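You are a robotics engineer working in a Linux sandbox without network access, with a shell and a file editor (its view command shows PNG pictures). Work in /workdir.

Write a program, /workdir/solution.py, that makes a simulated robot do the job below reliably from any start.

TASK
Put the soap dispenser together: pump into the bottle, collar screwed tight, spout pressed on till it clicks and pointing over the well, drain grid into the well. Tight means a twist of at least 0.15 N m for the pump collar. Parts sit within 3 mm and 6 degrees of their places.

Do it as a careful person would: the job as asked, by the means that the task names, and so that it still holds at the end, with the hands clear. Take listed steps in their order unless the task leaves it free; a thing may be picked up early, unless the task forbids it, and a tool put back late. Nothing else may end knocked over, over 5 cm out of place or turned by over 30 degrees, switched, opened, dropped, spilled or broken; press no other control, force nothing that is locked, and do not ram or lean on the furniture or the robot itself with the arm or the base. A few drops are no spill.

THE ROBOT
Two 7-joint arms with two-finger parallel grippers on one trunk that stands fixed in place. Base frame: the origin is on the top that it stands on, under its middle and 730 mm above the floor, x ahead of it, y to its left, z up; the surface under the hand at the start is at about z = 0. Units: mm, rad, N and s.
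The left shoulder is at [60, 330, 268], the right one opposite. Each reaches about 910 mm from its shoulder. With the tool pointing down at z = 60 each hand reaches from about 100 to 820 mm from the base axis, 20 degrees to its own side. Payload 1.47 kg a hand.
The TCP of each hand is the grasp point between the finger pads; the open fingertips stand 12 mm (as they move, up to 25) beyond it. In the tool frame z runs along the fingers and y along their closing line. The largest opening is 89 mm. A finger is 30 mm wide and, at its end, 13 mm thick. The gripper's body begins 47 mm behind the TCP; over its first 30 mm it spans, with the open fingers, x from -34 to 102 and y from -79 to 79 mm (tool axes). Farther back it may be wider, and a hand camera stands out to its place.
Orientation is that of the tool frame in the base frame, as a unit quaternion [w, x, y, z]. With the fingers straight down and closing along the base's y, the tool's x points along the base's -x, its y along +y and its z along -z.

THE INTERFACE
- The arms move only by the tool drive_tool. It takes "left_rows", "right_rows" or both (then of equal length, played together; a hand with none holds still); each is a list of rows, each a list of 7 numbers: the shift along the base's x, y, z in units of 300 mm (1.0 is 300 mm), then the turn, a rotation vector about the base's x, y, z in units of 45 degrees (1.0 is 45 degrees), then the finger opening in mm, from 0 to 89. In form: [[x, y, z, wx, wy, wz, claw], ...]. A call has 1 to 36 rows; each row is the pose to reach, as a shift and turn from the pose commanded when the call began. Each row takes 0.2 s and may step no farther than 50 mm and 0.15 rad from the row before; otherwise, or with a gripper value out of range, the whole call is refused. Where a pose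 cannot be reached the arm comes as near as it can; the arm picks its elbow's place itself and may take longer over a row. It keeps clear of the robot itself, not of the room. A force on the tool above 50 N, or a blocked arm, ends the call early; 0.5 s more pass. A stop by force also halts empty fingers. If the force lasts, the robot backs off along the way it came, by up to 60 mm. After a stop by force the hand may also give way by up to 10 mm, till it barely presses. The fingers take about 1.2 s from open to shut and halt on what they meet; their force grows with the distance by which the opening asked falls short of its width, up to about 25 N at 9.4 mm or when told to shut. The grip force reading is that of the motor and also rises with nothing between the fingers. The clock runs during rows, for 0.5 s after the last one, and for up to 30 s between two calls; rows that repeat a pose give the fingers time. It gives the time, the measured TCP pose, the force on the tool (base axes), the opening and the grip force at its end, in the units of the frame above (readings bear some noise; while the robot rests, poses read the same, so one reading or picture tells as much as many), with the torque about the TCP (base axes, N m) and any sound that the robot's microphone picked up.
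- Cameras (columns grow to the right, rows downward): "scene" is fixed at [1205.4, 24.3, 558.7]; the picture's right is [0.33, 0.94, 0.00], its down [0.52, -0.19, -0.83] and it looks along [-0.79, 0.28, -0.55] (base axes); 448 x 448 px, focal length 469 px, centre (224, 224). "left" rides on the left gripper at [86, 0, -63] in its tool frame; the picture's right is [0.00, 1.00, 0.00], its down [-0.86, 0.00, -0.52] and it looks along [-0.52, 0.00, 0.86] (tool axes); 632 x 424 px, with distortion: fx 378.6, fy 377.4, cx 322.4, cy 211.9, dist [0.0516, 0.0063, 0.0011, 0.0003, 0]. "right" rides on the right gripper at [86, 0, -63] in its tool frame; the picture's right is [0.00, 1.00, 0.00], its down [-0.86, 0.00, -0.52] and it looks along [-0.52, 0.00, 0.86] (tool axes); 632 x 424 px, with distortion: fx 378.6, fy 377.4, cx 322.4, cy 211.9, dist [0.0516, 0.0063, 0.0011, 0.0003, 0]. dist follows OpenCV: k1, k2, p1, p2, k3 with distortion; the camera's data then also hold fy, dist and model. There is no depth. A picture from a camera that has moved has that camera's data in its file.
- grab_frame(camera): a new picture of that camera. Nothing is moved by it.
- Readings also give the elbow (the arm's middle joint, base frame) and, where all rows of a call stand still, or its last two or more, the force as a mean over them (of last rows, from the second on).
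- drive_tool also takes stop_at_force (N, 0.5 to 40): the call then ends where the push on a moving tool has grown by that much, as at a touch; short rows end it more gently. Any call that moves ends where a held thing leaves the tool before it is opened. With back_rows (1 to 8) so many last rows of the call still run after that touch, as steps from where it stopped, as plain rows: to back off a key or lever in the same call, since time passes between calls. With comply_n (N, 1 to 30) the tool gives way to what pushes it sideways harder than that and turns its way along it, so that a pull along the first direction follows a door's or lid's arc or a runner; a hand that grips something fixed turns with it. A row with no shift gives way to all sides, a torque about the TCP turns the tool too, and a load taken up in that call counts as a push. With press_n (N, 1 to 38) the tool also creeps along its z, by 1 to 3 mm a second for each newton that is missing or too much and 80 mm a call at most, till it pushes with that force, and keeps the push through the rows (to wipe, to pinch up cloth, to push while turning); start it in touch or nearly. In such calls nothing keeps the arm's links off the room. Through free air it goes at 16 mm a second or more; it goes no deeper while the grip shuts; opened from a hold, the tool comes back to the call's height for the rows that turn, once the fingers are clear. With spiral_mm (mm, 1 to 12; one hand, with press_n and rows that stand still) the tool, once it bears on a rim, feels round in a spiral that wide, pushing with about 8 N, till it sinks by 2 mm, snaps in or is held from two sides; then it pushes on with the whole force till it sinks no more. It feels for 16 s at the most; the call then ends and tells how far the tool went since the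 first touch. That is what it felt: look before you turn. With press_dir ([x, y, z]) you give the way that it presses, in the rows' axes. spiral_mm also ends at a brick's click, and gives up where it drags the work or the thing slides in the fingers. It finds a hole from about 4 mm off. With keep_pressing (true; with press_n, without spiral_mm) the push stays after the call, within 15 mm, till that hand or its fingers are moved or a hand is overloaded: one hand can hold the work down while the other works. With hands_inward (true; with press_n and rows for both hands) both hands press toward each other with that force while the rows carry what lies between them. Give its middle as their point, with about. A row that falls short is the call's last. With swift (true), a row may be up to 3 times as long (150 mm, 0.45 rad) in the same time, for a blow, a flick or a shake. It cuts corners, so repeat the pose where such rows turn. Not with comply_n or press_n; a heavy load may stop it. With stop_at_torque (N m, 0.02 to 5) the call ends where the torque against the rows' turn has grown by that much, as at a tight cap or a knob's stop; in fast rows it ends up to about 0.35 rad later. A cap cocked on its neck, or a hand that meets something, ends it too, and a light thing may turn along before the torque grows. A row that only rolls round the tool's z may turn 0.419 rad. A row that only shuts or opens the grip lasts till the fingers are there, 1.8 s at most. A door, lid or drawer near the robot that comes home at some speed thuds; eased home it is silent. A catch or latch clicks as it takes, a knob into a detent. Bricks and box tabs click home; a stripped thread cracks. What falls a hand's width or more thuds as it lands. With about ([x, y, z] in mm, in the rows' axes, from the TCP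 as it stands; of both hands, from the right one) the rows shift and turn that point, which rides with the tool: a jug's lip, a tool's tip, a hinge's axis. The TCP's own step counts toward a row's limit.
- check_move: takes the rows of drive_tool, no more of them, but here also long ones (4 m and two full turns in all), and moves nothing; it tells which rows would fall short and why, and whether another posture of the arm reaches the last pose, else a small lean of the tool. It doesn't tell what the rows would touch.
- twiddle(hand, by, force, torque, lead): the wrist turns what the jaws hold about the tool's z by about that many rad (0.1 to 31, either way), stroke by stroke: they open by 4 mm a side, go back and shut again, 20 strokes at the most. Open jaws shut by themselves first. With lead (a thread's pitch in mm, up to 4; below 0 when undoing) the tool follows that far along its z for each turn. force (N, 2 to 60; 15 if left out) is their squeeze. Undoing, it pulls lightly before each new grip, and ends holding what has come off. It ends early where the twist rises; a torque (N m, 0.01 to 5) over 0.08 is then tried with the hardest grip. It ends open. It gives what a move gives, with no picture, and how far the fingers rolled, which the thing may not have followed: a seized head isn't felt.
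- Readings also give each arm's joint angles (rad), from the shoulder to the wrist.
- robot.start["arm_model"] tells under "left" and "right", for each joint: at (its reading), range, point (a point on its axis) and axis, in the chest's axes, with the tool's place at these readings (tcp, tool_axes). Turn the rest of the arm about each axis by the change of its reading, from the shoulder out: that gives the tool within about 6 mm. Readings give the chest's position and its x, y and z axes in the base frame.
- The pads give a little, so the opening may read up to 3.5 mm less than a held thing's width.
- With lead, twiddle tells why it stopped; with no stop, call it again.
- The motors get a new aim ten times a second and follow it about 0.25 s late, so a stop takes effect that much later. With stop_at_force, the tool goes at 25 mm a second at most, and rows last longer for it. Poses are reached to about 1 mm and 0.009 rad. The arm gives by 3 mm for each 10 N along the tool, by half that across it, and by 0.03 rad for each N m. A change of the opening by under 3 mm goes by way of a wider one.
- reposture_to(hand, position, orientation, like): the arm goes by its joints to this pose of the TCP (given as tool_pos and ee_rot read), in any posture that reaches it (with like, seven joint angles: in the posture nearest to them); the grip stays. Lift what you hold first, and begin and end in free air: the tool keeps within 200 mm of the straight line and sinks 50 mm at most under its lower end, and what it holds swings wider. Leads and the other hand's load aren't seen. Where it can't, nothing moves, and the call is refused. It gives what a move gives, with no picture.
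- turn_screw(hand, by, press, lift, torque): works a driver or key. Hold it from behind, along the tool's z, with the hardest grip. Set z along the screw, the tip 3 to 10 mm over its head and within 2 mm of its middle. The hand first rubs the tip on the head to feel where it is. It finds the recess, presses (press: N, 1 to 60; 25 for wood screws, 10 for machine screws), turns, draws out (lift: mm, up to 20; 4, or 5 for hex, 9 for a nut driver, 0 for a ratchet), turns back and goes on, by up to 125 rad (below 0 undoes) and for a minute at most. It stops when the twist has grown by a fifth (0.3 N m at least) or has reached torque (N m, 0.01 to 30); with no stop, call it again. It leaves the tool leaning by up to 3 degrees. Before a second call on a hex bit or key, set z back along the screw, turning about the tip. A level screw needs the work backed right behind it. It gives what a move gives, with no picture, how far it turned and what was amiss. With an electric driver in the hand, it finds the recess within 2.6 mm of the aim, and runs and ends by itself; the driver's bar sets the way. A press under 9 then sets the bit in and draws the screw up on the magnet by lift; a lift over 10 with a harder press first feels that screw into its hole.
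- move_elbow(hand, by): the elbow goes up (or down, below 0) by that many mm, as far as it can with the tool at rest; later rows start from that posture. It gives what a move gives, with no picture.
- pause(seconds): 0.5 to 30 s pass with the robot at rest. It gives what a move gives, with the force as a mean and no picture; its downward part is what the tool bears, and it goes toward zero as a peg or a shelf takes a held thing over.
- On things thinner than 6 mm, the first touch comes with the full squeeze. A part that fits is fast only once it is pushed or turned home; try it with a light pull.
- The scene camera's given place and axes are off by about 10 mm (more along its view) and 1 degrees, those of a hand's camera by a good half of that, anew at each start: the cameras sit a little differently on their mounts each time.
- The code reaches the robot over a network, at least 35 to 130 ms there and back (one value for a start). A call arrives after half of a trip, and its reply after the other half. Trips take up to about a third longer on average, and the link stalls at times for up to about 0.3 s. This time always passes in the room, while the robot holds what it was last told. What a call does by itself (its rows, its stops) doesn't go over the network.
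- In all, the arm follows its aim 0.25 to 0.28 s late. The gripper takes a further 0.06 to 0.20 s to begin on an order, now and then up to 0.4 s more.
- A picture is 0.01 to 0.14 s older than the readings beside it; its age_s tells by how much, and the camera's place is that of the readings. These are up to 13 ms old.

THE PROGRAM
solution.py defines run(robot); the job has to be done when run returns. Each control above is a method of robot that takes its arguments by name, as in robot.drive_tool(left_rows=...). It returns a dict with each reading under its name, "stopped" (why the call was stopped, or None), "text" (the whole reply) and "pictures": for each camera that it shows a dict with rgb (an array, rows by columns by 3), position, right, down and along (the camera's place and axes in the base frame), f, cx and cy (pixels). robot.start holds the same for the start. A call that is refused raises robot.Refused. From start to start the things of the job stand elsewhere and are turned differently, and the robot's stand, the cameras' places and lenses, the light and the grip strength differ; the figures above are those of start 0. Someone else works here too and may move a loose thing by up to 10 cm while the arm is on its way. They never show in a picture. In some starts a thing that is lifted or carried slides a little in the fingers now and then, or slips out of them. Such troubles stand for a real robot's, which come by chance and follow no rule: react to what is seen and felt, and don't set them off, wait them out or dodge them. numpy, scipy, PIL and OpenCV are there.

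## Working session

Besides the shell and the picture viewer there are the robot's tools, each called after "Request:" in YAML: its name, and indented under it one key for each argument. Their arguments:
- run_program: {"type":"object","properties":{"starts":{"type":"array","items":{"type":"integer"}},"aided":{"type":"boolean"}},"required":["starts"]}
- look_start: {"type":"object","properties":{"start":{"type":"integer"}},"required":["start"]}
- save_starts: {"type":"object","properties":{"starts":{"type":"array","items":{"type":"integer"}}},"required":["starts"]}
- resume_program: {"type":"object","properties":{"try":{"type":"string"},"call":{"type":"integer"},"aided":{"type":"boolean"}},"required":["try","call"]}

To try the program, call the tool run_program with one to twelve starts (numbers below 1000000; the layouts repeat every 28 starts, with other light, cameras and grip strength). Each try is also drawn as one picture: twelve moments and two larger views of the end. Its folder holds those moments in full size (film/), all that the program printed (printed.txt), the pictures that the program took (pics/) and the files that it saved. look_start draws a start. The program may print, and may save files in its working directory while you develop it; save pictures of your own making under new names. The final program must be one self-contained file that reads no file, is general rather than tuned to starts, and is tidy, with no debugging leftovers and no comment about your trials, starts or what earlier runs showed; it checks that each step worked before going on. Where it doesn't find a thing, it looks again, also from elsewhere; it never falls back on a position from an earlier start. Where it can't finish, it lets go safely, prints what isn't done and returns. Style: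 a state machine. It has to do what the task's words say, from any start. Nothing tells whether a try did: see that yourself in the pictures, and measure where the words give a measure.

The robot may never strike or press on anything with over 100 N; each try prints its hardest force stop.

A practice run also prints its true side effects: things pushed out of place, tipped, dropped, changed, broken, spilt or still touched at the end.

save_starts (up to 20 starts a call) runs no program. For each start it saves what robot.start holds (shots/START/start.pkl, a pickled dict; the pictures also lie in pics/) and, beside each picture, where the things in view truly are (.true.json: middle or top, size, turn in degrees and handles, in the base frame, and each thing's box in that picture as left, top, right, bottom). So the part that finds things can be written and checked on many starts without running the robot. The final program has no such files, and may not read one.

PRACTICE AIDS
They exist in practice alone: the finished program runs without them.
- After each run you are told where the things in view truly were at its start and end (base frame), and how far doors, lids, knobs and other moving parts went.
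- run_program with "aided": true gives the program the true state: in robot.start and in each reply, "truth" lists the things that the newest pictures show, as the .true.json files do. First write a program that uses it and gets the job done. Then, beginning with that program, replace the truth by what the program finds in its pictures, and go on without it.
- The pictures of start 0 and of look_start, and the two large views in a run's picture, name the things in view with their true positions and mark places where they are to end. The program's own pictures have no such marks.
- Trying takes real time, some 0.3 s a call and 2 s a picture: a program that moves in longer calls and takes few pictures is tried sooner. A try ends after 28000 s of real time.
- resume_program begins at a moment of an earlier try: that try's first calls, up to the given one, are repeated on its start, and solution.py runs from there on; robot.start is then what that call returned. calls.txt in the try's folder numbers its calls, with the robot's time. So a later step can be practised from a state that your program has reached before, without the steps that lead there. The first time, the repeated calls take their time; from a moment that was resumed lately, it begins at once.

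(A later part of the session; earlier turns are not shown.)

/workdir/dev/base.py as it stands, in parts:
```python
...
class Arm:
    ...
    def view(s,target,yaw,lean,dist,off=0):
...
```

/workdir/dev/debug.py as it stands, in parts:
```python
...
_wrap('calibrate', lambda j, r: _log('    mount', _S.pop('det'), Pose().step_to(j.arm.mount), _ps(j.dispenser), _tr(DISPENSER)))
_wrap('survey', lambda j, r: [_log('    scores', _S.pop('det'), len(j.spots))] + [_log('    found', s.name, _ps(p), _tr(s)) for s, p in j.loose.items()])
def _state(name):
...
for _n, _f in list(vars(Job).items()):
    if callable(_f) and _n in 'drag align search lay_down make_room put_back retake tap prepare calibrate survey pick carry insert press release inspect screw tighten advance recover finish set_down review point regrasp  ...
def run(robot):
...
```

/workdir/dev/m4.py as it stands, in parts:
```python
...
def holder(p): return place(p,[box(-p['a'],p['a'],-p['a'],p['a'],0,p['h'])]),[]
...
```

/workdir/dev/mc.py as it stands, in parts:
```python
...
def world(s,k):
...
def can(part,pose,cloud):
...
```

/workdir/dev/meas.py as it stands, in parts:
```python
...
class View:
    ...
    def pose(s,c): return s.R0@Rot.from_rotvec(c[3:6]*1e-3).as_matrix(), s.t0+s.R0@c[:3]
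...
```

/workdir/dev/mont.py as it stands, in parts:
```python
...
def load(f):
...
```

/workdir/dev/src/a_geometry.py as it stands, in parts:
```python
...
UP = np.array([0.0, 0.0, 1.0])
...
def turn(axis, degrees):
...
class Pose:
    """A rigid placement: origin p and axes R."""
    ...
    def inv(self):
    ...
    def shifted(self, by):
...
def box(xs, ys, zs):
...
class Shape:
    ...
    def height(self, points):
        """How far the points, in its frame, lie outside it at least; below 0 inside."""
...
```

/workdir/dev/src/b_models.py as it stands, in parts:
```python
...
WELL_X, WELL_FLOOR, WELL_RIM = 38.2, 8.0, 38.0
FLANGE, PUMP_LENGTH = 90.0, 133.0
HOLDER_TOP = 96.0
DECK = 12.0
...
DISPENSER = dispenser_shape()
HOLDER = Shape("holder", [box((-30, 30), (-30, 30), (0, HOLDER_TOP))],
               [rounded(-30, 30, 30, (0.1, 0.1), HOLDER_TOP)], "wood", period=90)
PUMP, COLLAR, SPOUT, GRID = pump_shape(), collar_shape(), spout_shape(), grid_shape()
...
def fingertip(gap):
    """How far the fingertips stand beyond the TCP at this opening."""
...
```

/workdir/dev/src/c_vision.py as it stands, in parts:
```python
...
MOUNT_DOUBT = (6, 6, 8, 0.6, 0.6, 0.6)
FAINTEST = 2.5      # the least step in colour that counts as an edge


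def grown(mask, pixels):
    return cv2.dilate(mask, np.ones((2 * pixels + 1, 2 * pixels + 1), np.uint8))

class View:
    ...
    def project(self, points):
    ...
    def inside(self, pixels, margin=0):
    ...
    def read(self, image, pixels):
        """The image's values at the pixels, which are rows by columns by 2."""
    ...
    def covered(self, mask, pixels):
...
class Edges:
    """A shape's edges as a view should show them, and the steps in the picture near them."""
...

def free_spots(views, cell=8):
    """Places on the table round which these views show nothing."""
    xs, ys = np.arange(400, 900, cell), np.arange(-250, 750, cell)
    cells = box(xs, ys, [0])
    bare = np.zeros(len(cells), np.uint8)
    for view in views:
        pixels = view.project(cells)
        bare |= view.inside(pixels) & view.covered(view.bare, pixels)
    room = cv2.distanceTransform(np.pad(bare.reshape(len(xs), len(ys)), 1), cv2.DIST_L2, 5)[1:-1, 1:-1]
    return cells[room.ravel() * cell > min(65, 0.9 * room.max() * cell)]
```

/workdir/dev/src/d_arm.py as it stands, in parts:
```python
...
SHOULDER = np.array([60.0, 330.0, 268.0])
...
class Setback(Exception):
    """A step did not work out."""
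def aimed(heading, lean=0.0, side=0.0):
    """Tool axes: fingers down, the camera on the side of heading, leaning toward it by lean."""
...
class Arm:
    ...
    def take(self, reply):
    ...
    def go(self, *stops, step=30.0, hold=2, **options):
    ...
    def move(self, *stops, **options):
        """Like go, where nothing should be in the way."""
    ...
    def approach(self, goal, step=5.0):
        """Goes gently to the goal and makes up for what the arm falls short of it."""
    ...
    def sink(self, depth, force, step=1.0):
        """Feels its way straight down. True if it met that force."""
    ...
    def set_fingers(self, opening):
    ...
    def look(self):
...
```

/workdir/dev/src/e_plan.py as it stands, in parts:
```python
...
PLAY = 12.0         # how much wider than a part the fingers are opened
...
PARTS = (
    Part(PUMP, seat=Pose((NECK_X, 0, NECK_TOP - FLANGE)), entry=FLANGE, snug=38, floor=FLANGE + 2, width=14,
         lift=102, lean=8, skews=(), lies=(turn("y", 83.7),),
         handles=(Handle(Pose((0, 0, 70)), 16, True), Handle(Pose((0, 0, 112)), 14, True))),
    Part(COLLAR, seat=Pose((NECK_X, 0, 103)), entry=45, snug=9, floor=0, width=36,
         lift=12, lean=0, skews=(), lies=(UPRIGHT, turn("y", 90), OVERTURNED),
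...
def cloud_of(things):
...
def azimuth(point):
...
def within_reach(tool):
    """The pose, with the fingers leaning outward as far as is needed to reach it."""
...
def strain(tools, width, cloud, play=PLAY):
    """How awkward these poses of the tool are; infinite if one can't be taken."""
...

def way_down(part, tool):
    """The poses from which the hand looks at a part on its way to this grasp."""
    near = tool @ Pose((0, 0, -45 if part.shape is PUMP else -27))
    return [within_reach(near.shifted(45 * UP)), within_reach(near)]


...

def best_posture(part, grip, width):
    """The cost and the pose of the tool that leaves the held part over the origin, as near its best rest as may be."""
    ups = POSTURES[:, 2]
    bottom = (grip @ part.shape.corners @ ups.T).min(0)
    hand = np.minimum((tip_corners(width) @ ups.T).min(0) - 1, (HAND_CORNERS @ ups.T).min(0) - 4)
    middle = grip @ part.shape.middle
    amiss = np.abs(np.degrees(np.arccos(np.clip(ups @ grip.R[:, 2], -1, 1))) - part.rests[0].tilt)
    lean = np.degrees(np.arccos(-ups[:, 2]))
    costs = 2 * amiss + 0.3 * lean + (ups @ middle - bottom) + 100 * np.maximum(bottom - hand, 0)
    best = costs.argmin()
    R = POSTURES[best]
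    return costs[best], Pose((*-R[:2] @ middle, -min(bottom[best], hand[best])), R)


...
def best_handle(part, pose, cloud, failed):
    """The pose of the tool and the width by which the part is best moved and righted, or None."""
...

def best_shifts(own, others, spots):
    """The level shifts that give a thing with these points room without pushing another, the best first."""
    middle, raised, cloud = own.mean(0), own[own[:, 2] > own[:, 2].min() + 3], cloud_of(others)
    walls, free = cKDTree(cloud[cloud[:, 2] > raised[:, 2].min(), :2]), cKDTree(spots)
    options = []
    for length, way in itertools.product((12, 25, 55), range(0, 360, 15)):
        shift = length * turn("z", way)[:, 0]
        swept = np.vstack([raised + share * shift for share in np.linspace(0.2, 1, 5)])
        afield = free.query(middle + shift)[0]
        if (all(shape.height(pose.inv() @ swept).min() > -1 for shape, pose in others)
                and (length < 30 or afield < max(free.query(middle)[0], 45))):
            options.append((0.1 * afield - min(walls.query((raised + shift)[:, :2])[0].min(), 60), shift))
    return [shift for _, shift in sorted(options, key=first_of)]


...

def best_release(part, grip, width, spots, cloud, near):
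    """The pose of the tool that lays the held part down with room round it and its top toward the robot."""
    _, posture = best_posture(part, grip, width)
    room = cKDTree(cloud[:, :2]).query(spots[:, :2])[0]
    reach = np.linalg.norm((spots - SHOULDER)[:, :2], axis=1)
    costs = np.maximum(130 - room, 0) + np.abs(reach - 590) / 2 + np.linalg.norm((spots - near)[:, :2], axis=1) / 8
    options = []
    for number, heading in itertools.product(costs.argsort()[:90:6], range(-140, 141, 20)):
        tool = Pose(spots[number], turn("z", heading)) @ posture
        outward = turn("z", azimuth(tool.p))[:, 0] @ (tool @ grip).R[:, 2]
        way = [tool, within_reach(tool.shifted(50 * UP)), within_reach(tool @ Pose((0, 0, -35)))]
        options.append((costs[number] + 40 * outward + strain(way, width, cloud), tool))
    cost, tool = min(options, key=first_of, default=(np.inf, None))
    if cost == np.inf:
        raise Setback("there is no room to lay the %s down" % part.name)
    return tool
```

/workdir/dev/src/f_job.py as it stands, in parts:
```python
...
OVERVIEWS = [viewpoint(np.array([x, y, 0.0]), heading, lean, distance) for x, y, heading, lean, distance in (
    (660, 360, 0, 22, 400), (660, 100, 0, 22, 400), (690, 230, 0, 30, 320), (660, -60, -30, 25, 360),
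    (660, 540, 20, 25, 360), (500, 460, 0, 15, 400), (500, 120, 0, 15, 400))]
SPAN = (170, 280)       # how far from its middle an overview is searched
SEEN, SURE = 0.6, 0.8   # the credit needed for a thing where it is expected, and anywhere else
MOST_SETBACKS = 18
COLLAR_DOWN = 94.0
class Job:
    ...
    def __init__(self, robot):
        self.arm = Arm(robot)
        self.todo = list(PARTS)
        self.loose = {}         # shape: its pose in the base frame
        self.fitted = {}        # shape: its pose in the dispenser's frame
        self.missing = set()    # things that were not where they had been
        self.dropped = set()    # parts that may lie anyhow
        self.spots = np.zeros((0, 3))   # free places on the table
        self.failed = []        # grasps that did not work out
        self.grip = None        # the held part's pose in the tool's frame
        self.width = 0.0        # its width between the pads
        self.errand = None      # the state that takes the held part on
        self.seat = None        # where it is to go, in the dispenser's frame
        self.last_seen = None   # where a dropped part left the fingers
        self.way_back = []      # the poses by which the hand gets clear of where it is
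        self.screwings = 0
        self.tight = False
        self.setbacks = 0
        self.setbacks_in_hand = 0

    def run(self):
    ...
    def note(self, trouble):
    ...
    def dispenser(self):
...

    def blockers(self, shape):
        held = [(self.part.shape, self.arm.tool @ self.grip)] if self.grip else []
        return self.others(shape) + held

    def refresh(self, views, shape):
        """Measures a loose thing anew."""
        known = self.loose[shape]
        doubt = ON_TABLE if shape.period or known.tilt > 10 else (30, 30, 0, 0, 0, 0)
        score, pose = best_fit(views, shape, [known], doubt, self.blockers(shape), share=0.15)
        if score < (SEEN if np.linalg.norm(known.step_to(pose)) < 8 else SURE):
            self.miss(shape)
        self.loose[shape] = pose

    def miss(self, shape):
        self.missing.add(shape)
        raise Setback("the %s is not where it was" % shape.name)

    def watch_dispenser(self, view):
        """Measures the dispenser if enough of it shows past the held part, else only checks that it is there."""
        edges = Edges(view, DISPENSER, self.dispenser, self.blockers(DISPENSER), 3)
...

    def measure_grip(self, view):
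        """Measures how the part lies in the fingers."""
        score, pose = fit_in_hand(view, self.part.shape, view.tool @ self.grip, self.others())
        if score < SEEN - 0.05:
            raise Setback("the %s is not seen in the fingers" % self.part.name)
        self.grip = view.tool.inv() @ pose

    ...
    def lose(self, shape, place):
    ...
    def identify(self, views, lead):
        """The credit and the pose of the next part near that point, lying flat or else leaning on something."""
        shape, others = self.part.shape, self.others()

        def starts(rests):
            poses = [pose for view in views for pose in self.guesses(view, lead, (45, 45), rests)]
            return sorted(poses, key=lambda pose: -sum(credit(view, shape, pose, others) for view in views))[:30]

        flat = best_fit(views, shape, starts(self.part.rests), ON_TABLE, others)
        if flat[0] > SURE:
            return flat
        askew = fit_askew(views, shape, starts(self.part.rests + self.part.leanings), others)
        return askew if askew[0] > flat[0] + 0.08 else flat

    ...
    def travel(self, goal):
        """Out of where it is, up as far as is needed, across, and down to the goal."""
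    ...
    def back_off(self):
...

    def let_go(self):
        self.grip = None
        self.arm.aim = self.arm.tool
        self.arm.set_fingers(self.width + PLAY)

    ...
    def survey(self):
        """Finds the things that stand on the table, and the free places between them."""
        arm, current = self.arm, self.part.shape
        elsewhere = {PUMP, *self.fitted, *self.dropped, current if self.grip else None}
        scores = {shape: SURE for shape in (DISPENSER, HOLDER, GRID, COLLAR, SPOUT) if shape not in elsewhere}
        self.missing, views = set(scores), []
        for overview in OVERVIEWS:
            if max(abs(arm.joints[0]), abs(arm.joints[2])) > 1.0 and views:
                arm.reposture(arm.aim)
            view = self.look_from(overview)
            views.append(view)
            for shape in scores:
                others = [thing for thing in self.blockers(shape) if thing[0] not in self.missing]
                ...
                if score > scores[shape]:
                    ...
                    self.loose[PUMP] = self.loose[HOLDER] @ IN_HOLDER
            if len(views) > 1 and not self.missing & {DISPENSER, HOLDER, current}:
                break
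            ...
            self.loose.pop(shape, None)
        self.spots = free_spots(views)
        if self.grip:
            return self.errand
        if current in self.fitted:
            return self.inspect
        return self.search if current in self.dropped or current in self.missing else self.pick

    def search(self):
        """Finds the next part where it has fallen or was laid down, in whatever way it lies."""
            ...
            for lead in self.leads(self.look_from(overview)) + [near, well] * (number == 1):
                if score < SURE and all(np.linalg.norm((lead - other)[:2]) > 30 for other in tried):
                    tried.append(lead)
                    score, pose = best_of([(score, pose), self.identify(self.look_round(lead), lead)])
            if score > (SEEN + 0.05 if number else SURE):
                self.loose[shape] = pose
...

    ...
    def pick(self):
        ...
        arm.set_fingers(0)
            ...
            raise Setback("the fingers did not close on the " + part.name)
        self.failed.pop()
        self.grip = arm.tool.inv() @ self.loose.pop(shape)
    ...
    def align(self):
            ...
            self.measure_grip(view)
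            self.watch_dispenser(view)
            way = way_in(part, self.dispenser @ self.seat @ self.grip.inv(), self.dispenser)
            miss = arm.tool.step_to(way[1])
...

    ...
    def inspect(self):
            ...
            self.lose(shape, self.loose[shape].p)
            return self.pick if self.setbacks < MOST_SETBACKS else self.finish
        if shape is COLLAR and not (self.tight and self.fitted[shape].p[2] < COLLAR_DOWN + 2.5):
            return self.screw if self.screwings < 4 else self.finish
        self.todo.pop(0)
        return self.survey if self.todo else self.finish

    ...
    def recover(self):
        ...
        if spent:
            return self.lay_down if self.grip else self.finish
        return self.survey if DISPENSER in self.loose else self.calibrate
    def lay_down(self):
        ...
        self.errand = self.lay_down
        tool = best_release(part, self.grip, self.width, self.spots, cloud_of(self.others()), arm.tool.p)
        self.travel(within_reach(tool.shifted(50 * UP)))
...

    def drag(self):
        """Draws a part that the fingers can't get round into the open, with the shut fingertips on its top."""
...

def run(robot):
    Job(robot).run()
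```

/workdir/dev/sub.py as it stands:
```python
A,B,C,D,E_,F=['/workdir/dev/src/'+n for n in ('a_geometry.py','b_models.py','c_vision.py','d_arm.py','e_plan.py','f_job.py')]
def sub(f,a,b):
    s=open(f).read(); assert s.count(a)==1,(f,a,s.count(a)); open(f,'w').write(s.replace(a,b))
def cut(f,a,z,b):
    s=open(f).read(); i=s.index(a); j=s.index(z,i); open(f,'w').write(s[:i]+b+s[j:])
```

View /workdir/dev/a.png

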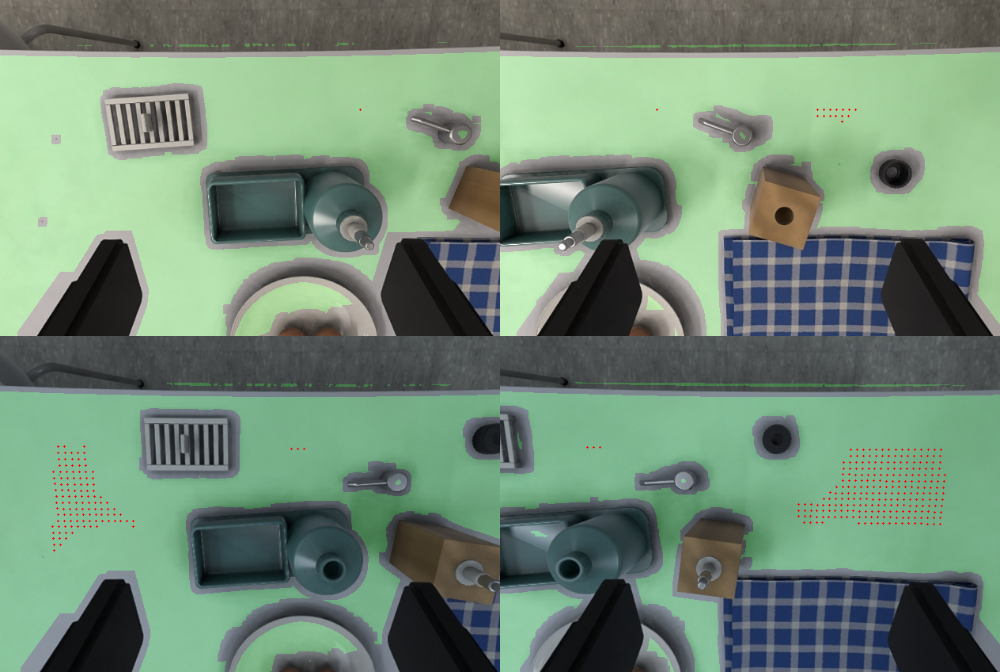

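```bash
cd /workdir; cat > /tmp/ch6.py <<'EOF'
exec(open('/workdir/dev/sub.py').read())
# bare map
s=open(C).read(); i=s.index('def free_spots('); open(C,'w').write(s[:i]+'''def bare_cells(view):
    """Which cells of the table's map the view shows with nothing on them."""
    pixels = view.project(CELLS)
    return view.inside(pixels) & view.covered(view.bare, pixels)


def free_spots(bare, cloud):
    """Places on the table that have room round them: it was seen bare, and none of the cloud is there now."""
    free = bare & (cKDTree(cloud[:, :2]).query(CELLS[:, :2])[0] > CELL)
    free = cv2.morphologyEx(free.reshape(len(CELL_XS), -1).astype(np.uint8), cv2.MORPH_CLOSE, np.ones((3, 3)))
    room = cv2.distanceTransform(np.pad(free, 1), cv2.DIST_L2, 5)[1:-1, 1:-1].ravel() * CELL
    return CELLS[room > min(65, 0.9 * room.max())]

''')
sub(C,'''counts as an edge
''','''counts as an edge
CELL = 8
CELL_XS = np.arange(400, 900, CELL)
CELLS = box(CELL_XS, np.arange(-250, 750, CELL), [0])
''')
# planning
s=open(E_).read()
s=s.replace('def way_down(part, tool):','def way_down(shape, tool):').replace('-45 if part.shape is PUMP else -27','-45 if shape is PUMP else -27').replace('way_down(part, ','way_down(part.shape, ').replace('looks at a part on its way','looks at a thing on its way')
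open(E_,'w').write(s)
sub(E_,'''def best_posture(part, grip, width):''','''def best_posture(part, grip, width, rank=0):''')
sub(E_,'''best = costs.argmin()''','''best = costs.argsort()[rank]''')
s=open(E_).read(); i=s.index('def best_shifts('); open(E_,'w').write(s[:i]+'''def best_release(part, grip, width, spots, cloud, near):
    """The pose of the tool that lays the held part down with room round it and its top toward the robot."""
    room = cKDTree(cloud[:, :2]).query(spots[:, :2])[0]
    reach = np.linalg.norm((spots - SHOULDER)[:, :2], axis=1)
    costs = np.maximum(130 - room, 0) + np.abs(reach - 590) / 2 + np.linalg.norm((spots - near)[:, :2], axis=1) / 8
    for rank in (0, 5, 20, 60, 150, 300):
        _, posture = best_posture(part, grip, width, rank)
        options = []
        for number, heading in itertools.product(costs.argsort()[:240:10], range(-140, 141, 20)):
            tool = Pose(spots[number], turn("z", heading)) @ posture
            outward = turn("z", azimuth(tool.p))[:, 0] @ (tool @ grip).R[:, 2]
            way = [tool, within_reach(tool.shifted(50 * UP)), within_reach(tool @ Pose((0, 0, -35)))]
            options.append((costs[number] + 40 * outward + strain(way, width, cloud), tool))
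        cost, tool = min(options, key=first_of, default=(np.inf, None))
        if cost < np.inf:
            return tool
    raise Setback("there is no room to lay the %s down" % part.name)


def open_shifts(shape, pose, others, band, lengths):
    """The level shifts by which a thing meets no other one, and does not leave that band of x."""
    own, x = pose @ shape.cloud, (pose @ shape.middle)[0]
    raised = own[own[:, 2] > own[:, 2].min() + 3]
    for length, way in itertools.product(lengths, range(0, 360, 15)):
        shift = length * turn("z", way)[:, 0]
        swept = np.vstack([raised + share * shift for share in np.linspace(0.15, 1, 6)])
        if (min(band[0], x) <= x + shift[0] <= max(band[1], x)
                and all(other.height(where.inv() @ swept).min() > -1 for other, where in others)):
            yield shift


def holder_grasp(holder, shift, cloud):
    """The pose of the tool from which the holder is best moved by that shift, or None."""
    options = []
    for quarter, lean in itertools.product(range(0, 360, 90), range(-24, 25, 8)):
        tool = holder @ Pose((0, 0, HOLDER_TOP - 12), aimed(quarter, lean))
        ends = (tool, tool.shifted(shift))
        options.append((abs(lean) + strain([*ends, *(pose for end in ends for pose in way_down(HOLDER, end))],
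                                           HOLDER_WIDTH, cloud), tool))
    cost, tool = min(options, key=first_of)
    return tool if cost < np.inf else None


def best_holder_place(part, pose, holder, others, band):
    """Where the holder is to go so that the part can be taken, or None; others are all things but these two."""
    cloud, things = cloud_of(others), [*others, (part.shape, pose)]
    own = cKDTree((pose @ part.shape.cloud)[:, :2])
    shifts = sorted(open_shifts(HOLDER, holder, things, band, (40, 70, 100)),
                    key=lambda shift: 0.3 * np.linalg.norm(shift) - own.query((holder.p + shift)[:2])[0])
    for shift in [shift for shift in shifts if holder_grasp(holder, shift, cloud)][:3]:
        if best_handle(part, pose, np.vstack([cloud, holder.shifted(shift) @ HOLDER.cloud]), ()):
            return holder.shifted(shift)
    return None


def drag_way(part, pose, shift, cloud):
    """The first and the last pose of the shut hand that draws the part along by its top, or None."""
    own = pose @ part.shape.cloud
    top = own[own[:, 2] > own[:, 2].max() - 2].mean(0)
    for lean, side in sorted(itertools.product(range(-45, 46, 15), repeat=2), key=np.linalg.norm):
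        options = []
        for heading in range(-160, 161, 20):
            R = aimed(heading, lean, side)
            first = Pose(top - R @ (-11 * np.sign(lean), 0, fingertip(0)), R)
            ends = (first, first.shifted(shift))
            way = [*ends, *(tool for end in ends for tool in way_down(part.shape, end))]
            options.append((strain(way, 0, cloud, play=0), ends))
        cost, ends = min(options, key=first_of)
        if cost < 45:
            return ends
    return None


def best_drag(part, pose, others, band):
    """The way of the drag after which the part can be taken or else has most room, or None."""
    own, cloud = pose @ part.shape.cloud, cloud_of(others)
    if own[:, 2].min() > WELL_FLOOR + 5:
        return None
    walls = cKDTree(cloud[cloud[:, 2] > own[:, 2].min() + 3, :2])
    shifts = sorted(open_shifts(part.shape, pose, others, band, (12, 25, 50, 80)),
                    key=lambda shift: 0.1 * shift[0] - min(walls.query((own + shift)[:, :2])[0].min(), 50))[:12]
    takable = (shift for shift in shifts[::2] if best_handle(part, pose.shifted(shift), cloud, ()))
    return next(filter(None, (drag_way(part, pose, shift, cloud) for shift in itertools.chain(takable, shifts[:2]))), None)
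''')
sub(B,'HOLDER_TOP = 96.0','HOLDER_TOP, HOLDER_WIDTH = 96.0, 60.0')
EOF
python /tmp/ch6.py; cat > dev/t26.py <<'EOF'
exec(open('dev/mc.py').read())
t00=time.time(); R=collections.defaultdict(collections.Counter); tt=[]; bad=[]
for s,k,r,p,Rm in pickle.load(open('dev/hard%s.pkl'%sys.argv[1],'rb')):
    if time.time()-t00>float(sys.argv[2]): break
    part=PARTS[k]; W,D,_=world(s,k); pose=Pose(p,Rm); band=(D.p[0],730); tag=''
    for n in range(4):
        if n and can(part,pose,cloud_of(W.values())): break
        t=time.time(); h=best_holder_place(part,pose,W['holder'][1],[v for q,v in W.items() if q!='holder'],band)
        if h: tag+='H%d '%round(np.linalg.norm(h.p-W['holder'][1].p)); W['holder']=(HOLDER,h); tt.append(time.time()-t); continue
        w=best_drag(part,pose,list(W.values()),band); tt.append(time.time()-t)
        if not w: tag+='NONE'; bad.append((s,k,pose.p,pose.R)); break
        tag+='D%d '%round(np.linalg.norm(w[1].p-w[0].p)); pose=pose.shifted(w[1].p-w[0].p)
    else: tag='LOOP'
    R[part.name][tag]+=1
for k in R: print(k,dict(R[k]))
print(np.mean(tt),max(tt))
EOF
(timeout 560 python dev/t26.py 1 420 > /tmp/a.txt 2>&1 &  timeout 560 python dev/t26.py 2 420 > /tmp/b.txt 2>&1; wait); cat /tmp/a.txt /tmp/b.txt
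```

```text
pump {'H100 ': 13, 'H40 ': 1, 'D12 ': 2, 'D25 ': 2, 'H70 ': 1, 'NONE': 1}
spout {'H100 ': 4}
grid {'D25 ': 1, 'D80 ': 4, 'LOOP': 4, 'D50 ': 2}
collar {'H100 ': 6}
7.908033415956317 21.454710245132446
spout {'H100 ': 7, 'D80 ': 1}
collar {'H100 ': 8}
pump {'H100 ': 17, 'D25 ': 1, 'D80 ': 2}
grid {'D80 D12 ': 1, 'LOOP': 6, 'D80 ': 1}
7.306155995717124 16.84977102279663
```

```bash
cd /workdir; cat > /tmp/ch7.py <<'EOF'
exec(open('/workdir/dev/sub.py').read())
s=open(F).read(); s=s.replace('way_down(part, ','way_down(part.shape, '); open(F,'w').write(s)
sub(F,'''        self.spots = np.zeros((0, 3))   # free places on the table
''','''        self.bare = np.zeros(len(CELLS), bool)      # where the table has been seen with nothing on it
''')
sub(F,'''        self.way_back = []      #''','''        self.holder_home = None     # where the holder stood, if it has been moved out of the way
        self.way_back = []      #''')
sub(F,'''SEEN, SURE = 0.6, 0.8   # the credit needed for a thing where it is expected, and anywhere else
''','''SEEN, LIKELY, SURE = 0.6, 0.7, 0.8  # the credit needed where a thing is expected, in two views, and in one
''')
cut(F,'''            self.miss(shape)''','''    def measure_grip''','''            self.missing.add(shape)
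            raise Setback("the %s is not where it was" % shape.name)
        self.loose[shape] = pose

''')
sub(F,'''            self.watch_dispenser(view)
''','''            if len(Edges(view, DISPENSER, self.dispenser, self.blockers(DISPENSER), 3).points) > 175:
                self.refresh([view], DISPENSER)
''')
sub(F,'''    def blockers(self''','''    def spots(self):
        return free_spots(self.bare, cloud_of(self.others()))

    def blockers(self''')
sub(F,'''        if flat[0] > SURE:''','''        if flat[0] > LIKELY:''')
sub(F,'''if score < SURE and all(''','''if score < LIKELY and all(''')
sub(F,'''if score > (SEEN + 0.05 if number else SURE):''','''if score > (SEEN + 0.03 if number else LIKELY):''')
sub(F,'''        self.spots = free_spots(views)
''','')
sub(F,'''            views.append(view)
            for shape in scores:''','''            self.bare |= bare_cells(view)
            for shape in scores:''')
sub(F,'''        self.missing, views = set(scores), []
        for overview in OVERVIEWS:
            if max(abs(arm.joints[0]), abs(arm.joints[2])) > 1.0 and views:''','''        self.missing = set(scores)
        for number, overview in enumerate(OVERVIEWS):
            if number and max(abs(arm.joints[0]), abs(arm.joints[2])) > 1.0:''')
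sub(F,'''if len(views) > 1 and not self.missing''','''if number and not self.missing''')
sub(F,'''arm, current = self.arm, self.part.shape
''','''arm, current = self.arm, self.part.shape if self.todo else None
''')
sub(F,'''        if self.grip:
            return self.errand
        if current in self.fitted:
            return self.inspect
''','''        if self.grip:
            return self.errand
        if not self.todo:
            return self.tidy
        if current in self.fitted:
            return self.inspect
''')
sub(F,'''self.width, self.spots, cloud_of''','''self.width, self.spots(), cloud_of''')
# take
sub(F,'''    def let_go(self):''','''    def take(self, shape, tool):
        """Comes down to this grasp, measuring the thing anew on the way, and closes the fingers on it."""
        arm, hold = self.arm, self.loose[shape].inv() @ tool
        self.back_off()
        arm.opening = self.width + PLAY
        self.travel(way_down(shape, tool)[0])
        self.refresh([arm.look()], shape)
        self.way_back = way_down(shape, self.loose[shape] @ hold)[::-1]
        arm.move(self.way_back[0], step=5, stop_at_force=4)
        self.refresh([arm.look()], shape)
        arm.approach(self.loose[shape] @ hold)
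        arm.set_fingers(0)
        if abs(arm.gap - self.width) > 3.5:
            self.let_go()
            raise Setback("the fingers did not close on the " + shape.name)

    def move_holder(self, place):
        """Carries the holder, just clear of the table, to that place."""
        arm = self.arm
        tool = holder_grasp(self.loose[HOLDER], place.p - self.loose[HOLDER].p, cloud_of(self.others(HOLDER)))
        if not tool:
            raise Setback("there is no room to take the holder")
        self.width = HOLDER_WIDTH
        self.take(HOLDER, tool)
        hold, raised = arm.tool.inv() @ self.loose[HOLDER], arm.aim.shifted(3 * UP)
        if not arm.go(raised, raised.shifted(place.p - self.loose[HOLDER].p), step=4, stop_at_force=8):
            arm.sink(8, force=4)
        self.loose[HOLDER] = Pose((arm.tool @ hold).p * (1, 1, 0), self.loose[HOLDER].R)
        self.let_go()
        self.way_back = way_down(HOLDER, arm.aim)[::-1]

    def let_go(self):''')
cut(F,'''            self.failed = []
            return self.drag''','''        self.failed.pop()''','''            self.failed = []
            return self.make_room
        self.failed.append(tool)
        self.take(shape, tool)
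''')
cut(F,'''    def drag(self):''','''def run(robot)''','''    def make_room(self):
        """Gets at a part that the hand has no room to take: moves the holder away, or else the part."""
        part, pose, holder = self.part, self.loose[self.part.shape], self.loose[HOLDER]
        band = (self.dispenser.p[0], self.spots()[:, 0].max())
        others = [thing for thing in self.others(part.shape) if thing[0] is not HOLDER]
        place = best_holder_place(part, pose, holder, others, band)
        if place:
            self.holder_home = self.holder_home or holder
            self.move_holder(place)
        else:
            self.drag(best_drag(part, pose, self.others(part.shape), band))
        self.note("room had to be made for taking the " + part.name)
        return self.recover

    def tidy(self):
        """Puts the holder back where it stood."""
        if not self.holder_home or np.linalg.norm(self.holder_home.p - self.loose[HOLDER].p) < 15:
            return self.finish
        self.setbacks += 1
        self.move_holder(self.holder_home)
        return self.survey if self.setbacks < MOST_SETBACKS else self.finish

    def finish(self):
        self.travel(OVERVIEWS[0])
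        return None


''')
sub(F,'''    def let_go(self):''','''    def drag(self, way):
        """Draws the next part along the table with the shut fingertips pressed on its top."""
        arm, shape = self.arm, self.part.shape
        if not way:
            raise Setback("there is no room to take the " + shape.name)
        first, last = way
        self.back_off()
        arm.opening = 0
        self.travel(way_down(shape, first)[0])
        self.way_back = way_down(shape, first)[::-1]
        self.lose(shape, last @ (0, 0, fingertip(0)))
        arm.move(self.way_back[0], first.shifted(6 * UP), step=4, stop_at_force=4)
        arm.sink(14, force=2.5)
        arm.go(arm.aim.shifted(last.p - first.p), step=4, press_n=4, press_dir=(-UP).tolist())
        arm.aim = arm.tool
        self.way_back = way_down(shape, arm.aim)[::-1]

    def let_go(self):''')
sub(F,'''return self.pick if self.setbacks < MOST_SETBACKS else self.finish''','''return self.pick if self.setbacks < MOST_SETBACKS else self.tidy''')
sub(F,'''return self.screw if self.screwings < 4 else self.finish''','''return self.screw if self.screwings < 4 else self.tidy''')
sub(F,'''return self.survey if self.todo else self.finish''','''return self.survey if self.todo else self.tidy''')
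sub(F,'''return self.lay_down if self.grip else self.finish''','''return self.lay_down if self.grip else self.tidy''')
EOF
python /tmp/ch7.py; sed -i "s/'drag align search/'tidy align search/" dev/debug.py; sed -i "s/len(j.spots))\]/len(j.spots()))]/" dev/debug.py; sed -n '/^class Job/,$p' dev/src/f_job.py | sed -n '/states: finding/,$p'
```

```text
    # ------------------------------------------------------------ states: finding things

    def prepare(self):
        self.arm.park_right()
        self.arm.reposture(OVERVIEWS[0])
        return self.calibrate

    def calibrate(self):
        """Finds the camera's true seat on the hand from views of the dispenser."""
        for overview in OVERVIEWS:
            views = [self.look_from(overview)]
            score, pose = best_fit(views, DISPENSER, candidates(views[0], DISPENSER, Pose(), views[0].aim, SPAN, ()),
                                   ON_TABLE, (), share=0.5)
            if score > SURE - 0.05:
                break
        else:
            raise Setback("the dispenser was not found")
        mount = Pose()
        for x, z, heading, lean, distance in ((0, 50, -90, 15, 300), (-30, 70, -85, 0, 240), (-30, 70, 0, 0, 240),
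                                              (-30, 70, 85, 0, 240), (0, 50, 90, 15, 300)):
            views.append(self.look_from(within_reach(viewpoint(pose @ (x, 0, z), heading, lean, distance))))
            views[-1].remount(mount)
            pose, mount = fit(views, DISPENSER, pose, ON_TABLE, reaches=(22, 14, 8, 4), mount=mount)
        pose, mount = fit(views, DISPENSER, pose, ON_TABLE, reaches=(4, 3, 2, 2), mount=mount)
        if min(credit(view, DISPENSER, pose) for view in views) < SEEN + 0.1:
            raise Setback("the views of the dispenser don't agree")
        self.arm.mount, self.loose[DISPENSER] = mount, pose
        return self.survey

    def survey(self):
        """Finds the things that stand on the table, and the free places between them."""
        arm, current = self.arm, self.part.shape if self.todo else None
        elsewhere = {PUMP, *self.fitted, *self.dropped, current if self.grip else None}
        scores = {shape: SURE for shape in (DISPENSER, HOLDER, GRID, COLLAR, SPOUT) if shape not in elsewhere}
        self.missing = set(scores)
        for number, overview in enumerate(OVERVIEWS):
            if number and max(abs(arm.joints[0]), abs(arm.joints[2])) > 1.0:
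                arm.reposture(arm.aim)
            view = self.look_from(overview)
            self.bare |= bare_cells(view)
            for shape in scores:
                others = [thing for thing in self.blockers(shape) if thing[0] not in self.missing]
                starts = [self.loose[shape]] if shape in self.loose else []
                starts += candidates(view, shape, Pose(), view.aim, SPAN, others)
                score, pose = best_fit([view], shape, starts, ON_TABLE, others, share=0.5)
                if score > scores[shape]:
                    scores[shape], self.loose[shape] = score, pose
                    self.missing.discard(shape)
                if shape is HOLDER and shape in self.loose and current is PUMP and not (self.grip or self.fitted):
                    self.loose[PUMP] = self.loose[HOLDER] @ IN_HOLDER
            if number and not self.missing & {DISPENSER, HOLDER, current}:
                break
        if DISPENSER in self.missing or HOLDER not in self.loose:
            raise Setback("the dispenser or the holder was not found")
        for shape in self.missing - {HOLDER}:
            self.loose.pop(shape, None)
        if self.grip:
            return self.errand
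        if not self.todo:
            return self.tidy
        if current in self.fitted:
            return self.inspect
        return self.search if current in self.dropped or current in self.missing else self.pick

    def search(self):
        """Finds the next part where it has fallen or was laid down, in whatever way it lies."""
        shape, tried, score, pose = self.part.shape, [], 0.0, None
        self.loose.pop(shape, None)
        well = self.dispenser @ (WELL_X, 0, 15)
        near = well if self.last_seen is None else np.r_[self.last_seen[:2], 15]
        overviews = sorted(OVERVIEWS[:2], key=lambda tool: abs(tool.p[1] - near[1])) + OVERVIEWS[2:]
        for number, overview in enumerate(overviews):
            for lead in self.leads(self.look_from(overview)) + [near, well] * (number == 1):
                if score < LIKELY and all(np.linalg.norm((lead - other)[:2]) > 30 for other in tried):
                    tried.append(lead)
                    score, pose = best_of([(score, pose), self.identify(self.look_round(lead), lead)])
            if score > (SEEN + 0.03 if number else LIKELY):
                self.loose[shape] = pose
                return self.pick
        self.setbacks += MOST_SETBACKS // 3
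        raise Setback("the %s was not found" % shape.name)

    # ------------------------------------------------------------ states: fitting a part

    def pick(self):
        """Takes the part for fitting it or, where it lies badly for that, for laying it down better."""
        arm, part, shape = self.arm, self.part, self.part.shape
        pose, cloud = self.loose[shape], cloud_of(self.others(shape))
        tool, self.width = best_grasp(part, pose, self.dispenser, cloud, self.failed), part.width
        self.errand = self.carry if tool else self.lay_down
        if not tool:
            tool, self.width = best_handle(part, pose, cloud, self.failed) or (None, 0)
        if not tool:
            self.failed = []
            return self.make_room
        self.failed.append(tool)
        self.take(shape, tool)
        self.failed.pop()
        self.grip = arm.tool.inv() @ self.loose.pop(shape)
        if self.errand == self.carry:
            self.grip = squared(part, self.grip)
        arm.clicked &= shape is not SPOUT
        at_its_place = np.linalg.norm((self.dispenser @ part.seat.p - pose.p)[:2]) < 30
        self.way_back = way_in(part, arm.aim, self.dispenser)[1:] if at_its_place else way_up(part, arm.aim)
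        self.setbacks_in_hand = 0
        return self.errand

    def carry(self):
        """Brings the held part over its place."""
        part = self.part
        cost, seat = best_seat(part, self.grip, self.dispenser, cloud_of(self.others()))
        if cost == np.inf:
            return self.lay_down
        self.seat = self.dispenser.inv() @ seat
        self.travel(way_in(part, seat @ self.grip.inv(), self.dispenser)[-1])
        return self.align

    def align(self):
        """Looks at the held part and its place, and lines them up."""
        arm, part = self.arm, self.part
        for _ in range(6):
            view = arm.look()
            self.measure_grip(view)
            if len(Edges(view, DISPENSER, self.dispenser, self.blockers(DISPENSER), 3).points) > 175:
                self.refresh([view], DISPENSER)
            way = way_in(part, self.dispenser @ self.seat @ self.grip.inv(), self.dispenser)
            miss = arm.tool.step_to(way[1])
            shift, swing = np.linalg.norm(miss[:3]), np.linalg.norm(miss[3:])
            if shift < 4 and swing < 2:
                self.way_back = way[1:]
                return self.insert
            if strain(way, part.width, cloud_of(self.others())) == np.inf:
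                break
            self.way_back = way[2:]
            arm.move(way[2] if swing > 5 else way[1], step=4, stop_at_force=4)
        raise Setback("the %s could not be lined up" % part.name)

    def insert(self):
        """Lowers the part into its place, giving way to what pushes it aside; the spout is pressed till it clicks."""
        arm, part = self.arm, self.part
        goal = self.dispenser @ self.seat @ self.grip.inv()
        arm.approach(goal.shifted((part.snug + 4) * UP), step=3)
        for attempt in range(6):
            force = 3.5 + (1.5 * attempt if part.shape is SPOUT else 0)
            touched = arm.sink(max(arm.tool.p[2] - goal.p[2], 0) + 7, force, step=1.2)
            short = arm.tool.p[2] - goal.p[2]
            if arm.clicked if part.shape is SPOUT else touched and short < 0.28 * part.snug:
                return self.release
            if not touched or short < -5:
                break
            arm.go(arm.aim.shifted(0.25 * np.clip(arm.force, -4, 4) * (1, 1, 0)), hold=1)
        self.missing.add(DISPENSER)
        raise Setback("the %s did not go home" % part.name)

    def release(self):
        arm, part = self.arm, self.part
        self.fitted[part.shape] = self.dispenser.inv() @ arm.tool @ self.grip
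        self.let_go()
        self.way_back = way_in(part, arm.aim, self.dispenser)[1:]
        return self.inspect

    def inspect(self):
        """Checks the part on the dispenser, and chooses what it still needs."""
        views = self.look_at_dispenser()
        if self.part.shape is GRID:
            self.todo.insert(0, PARTS[-2])
            if self.sits_right(views, self.part):
                self.todo.pop(0)
        part, shape = self.part, self.part.shape
        if not self.sits_right(views, part):
            self.note("the %s does not sit right" % part.name)
            self.loose[shape] = self.dispenser @ self.fitted.pop(shape)
            self.lose(shape, self.loose[shape].p)
            return self.pick if self.setbacks < MOST_SETBACKS else self.tidy
        if shape is COLLAR and not (self.tight and self.fitted[shape].p[2] < COLLAR_DOWN + 2.5):
            return self.screw if self.screwings < 4 else self.tidy
        self.todo.pop(0)
        return self.survey if self.todo else self.tidy

    def screw(self):
        """Runs the collar down its thread, then tightens it in a short stroke."""
        arm, part = self.arm, self.part
        height = min(self.fitted[COLLAR].p[2], part.seat.p[2])

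        def grasp():
            collar = Pose(self.dispenser @ (NECK_X, 0, height))
            return collar @ part.hold(aimed(azimuth(collar.p)))

        arm.opening = 54
        self.travel(grasp().shifted(55 * UP))
        self.refresh([arm.look()], DISPENSER)
        self.way_back = [arm.aim]
        arm.approach(grasp())
        start, torque = arm.tool.p[2], max(0.25 - 0.04 * self.screwings, 0.17)
        turns = max(height - COLLAR_DOWN, 0) / PITCH + 0.6
        self.screwings += 1
        self.tight = any(arm.twiddle(turns / 2, 0.07) for _ in range(2)) and arm.twiddle(0.08, torque)
        self.fitted[COLLAR] = Pose((NECK_X, 0, max(height + arm.tool.p[2] - start, COLLAR_DOWN)))
        return self.inspect

    # ------------------------------------------------------------ states: troubles and the end

    def recover(self):
        """Gets clear, and goes on with the held part or from a new look at everything."""
        arm = self.arm
        if self.grip:
            self.setbacks_in_hand += 1
            arm.set_fingers(0)
            if arm.gap < 2:
                print("The %s has slipped out of the fingers." % self.part.name)
                self.lose(self.part.shape, arm.tool.p)
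                self.let_go()
        self.back_off()
        spent = self.setbacks >= MOST_SETBACKS
        if self.grip and (spent or self.setbacks_in_hand > 3):
            self.errand = self.lay_down
        if self.grip and DISPENSER not in self.missing:
            return self.errand
        arm.go(within_reach(Pose((*arm.aim.p[:2], max(arm.aim.p[2], 260)), arm.aim.R)), step=15, stop_at_force=10)
        if spent:
            return self.lay_down if self.grip else self.tidy
        return self.survey if DISPENSER in self.loose else self.calibrate

    def lay_down(self):
        """Sets the held part on a free place of the table, righted as far as the hand can lean."""
        arm, part = self.arm, self.part
        self.errand = self.lay_down
        tool = best_release(part, self.grip, self.width, self.spots(), cloud_of(self.others()), arm.tool.p)
        self.travel(within_reach(tool.shifted(50 * UP)))
        self.way_back = [arm.aim]
        if not arm.go(tool.shifted(8 * UP), step=5, hold=0, stop_at_force=3):
            arm.sink(20, force=3)
        self.lose(part.shape, arm.tool.p)
        self.let_go()
        self.way_back = [within_reach(arm.aim @ Pose((0, 0, -35)))]
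        self.note("the %s was laid down to be taken anew" % part.name)
        return self.recover

    def make_room(self):
        """Gets at a part that the hand has no room to take: moves the holder away, or else the part."""
        part, pose, holder = self.part, self.loose[self.part.shape], self.loose[HOLDER]
        band = (self.dispenser.p[0], self.spots()[:, 0].max())
        others = [thing for thing in self.others(part.shape) if thing[0] is not HOLDER]
        place = best_holder_place(part, pose, holder, others, band)
        if place:
            self.holder_home = self.holder_home or holder
            self.move_holder(place)
        else:
            self.drag(best_drag(part, pose, self.others(part.shape), band))
        self.note("room had to be made for taking the " + part.name)
        return self.recover

    def tidy(self):
        """Puts the holder back where it stood."""
        if not self.holder_home or np.linalg.norm(self.holder_home.p - self.loose[HOLDER].p) < 15:
            return self.finish
        self.setbacks += 1
        self.move_holder(self.holder_home)
        return self.survey if self.setbacks < MOST_SETBACKS else self.finish

    def finish(self):
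        self.travel(OVERVIEWS[0])
        return None


def run(robot):
    Job(robot).run()
```

```bash
cd /workdir; ls; ls dev dev/src; wc -l dev/src/*; cat dev/build.sh; cat dev/x4.py
```

```text
__pycache__
dev
pics
runs
shots
solution.py
start0
dev:
a.png
a.txt
b.png
b.txt
b1.png
b2.png
b3.png
b4.png
base.py
build.sh
cal13.pkl
debug.py
debug_survey.py
disp.pkl
e1.py
hard1.pkl
hard2.pkl
lg.sh
m0.png
m1.py
m12.png
m1b.py
m2.py
m24.png
m3.py
m4.py
m5.py
m6.py
mc.py
meas.py
mont.py
o.png
off.py
old
src
st.sh
sub.py
summary.py
t1.py
t10.py
t11.py
t12.py
t13.py
t14.py
t15.py
t16.py
t17.py
t18.py
t19.py
t2.py
t20.py
t21.py
t22.py
t23.py
t24.py
t25.py
t26.py
t3.py
t4.py
t5.py
t6.py
t7.py
t8.py
t9.py
u1.py
u2.py
u3.py
u4.py
u5.py
u6.py
u7.py
v1.py
x1.py
x2.py
x3.py
x4.py

dev/src:
a_geometry.py
b_models.py
c_vision.py
d_arm.py
e_plan.py
f_job.py
  144 dev/src/a_geometry.py
   91 dev/src/b_models.py
  362 dev/src/c_vision.py
  155 dev/src/d_arm.py
  348 dev/src/e_plan.py
  516 dev/src/f_job.py
 1616 total
#!/bin/bash
cd /workdir
cat dev/src/[a-y]_*.py > solution.py
[ "$1" = debug ] && cat dev/debug.py >> solution.py
[ -n "$2" ] && cat $2 >> solution.py
python -m py_compile solution.py && wc -l solution.py
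MOST_SETBACKS = 36
_carry = Job.carry; _dropped = set()
def _drop_carry(self):
    part, arm = self.part, self.arm
    if part.name in _dropped: return _carry(self)
    _dropped.add(part.name); rng = np.random.default_rng(int(abs(arm.tool.p[0]) * 1000))
    cost, seat = best_seat(part, self.grip, self.dispenser, cloud_of(self.others()))
    if cost == np.inf: return _carry(self)
    self.back_off(); goal = way_in(part, seat @ self.grip.inv(), self.dispenser)[-1]; share = rng.uniform(0, 0.95)
    p = between(arm.aim, goal, share); p.p[2] = max(arm.aim.p[2], goal.p[2]) if share > 0.15 else p.p[2]
    self.travel(within_reach(p)); _log('FORCED DROP share %.2f' % share, arm.tool.p)
    arm.set_fingers(self.width + 20)
    raise Setback('forced drop')
Job.carry = _drop_carry
```

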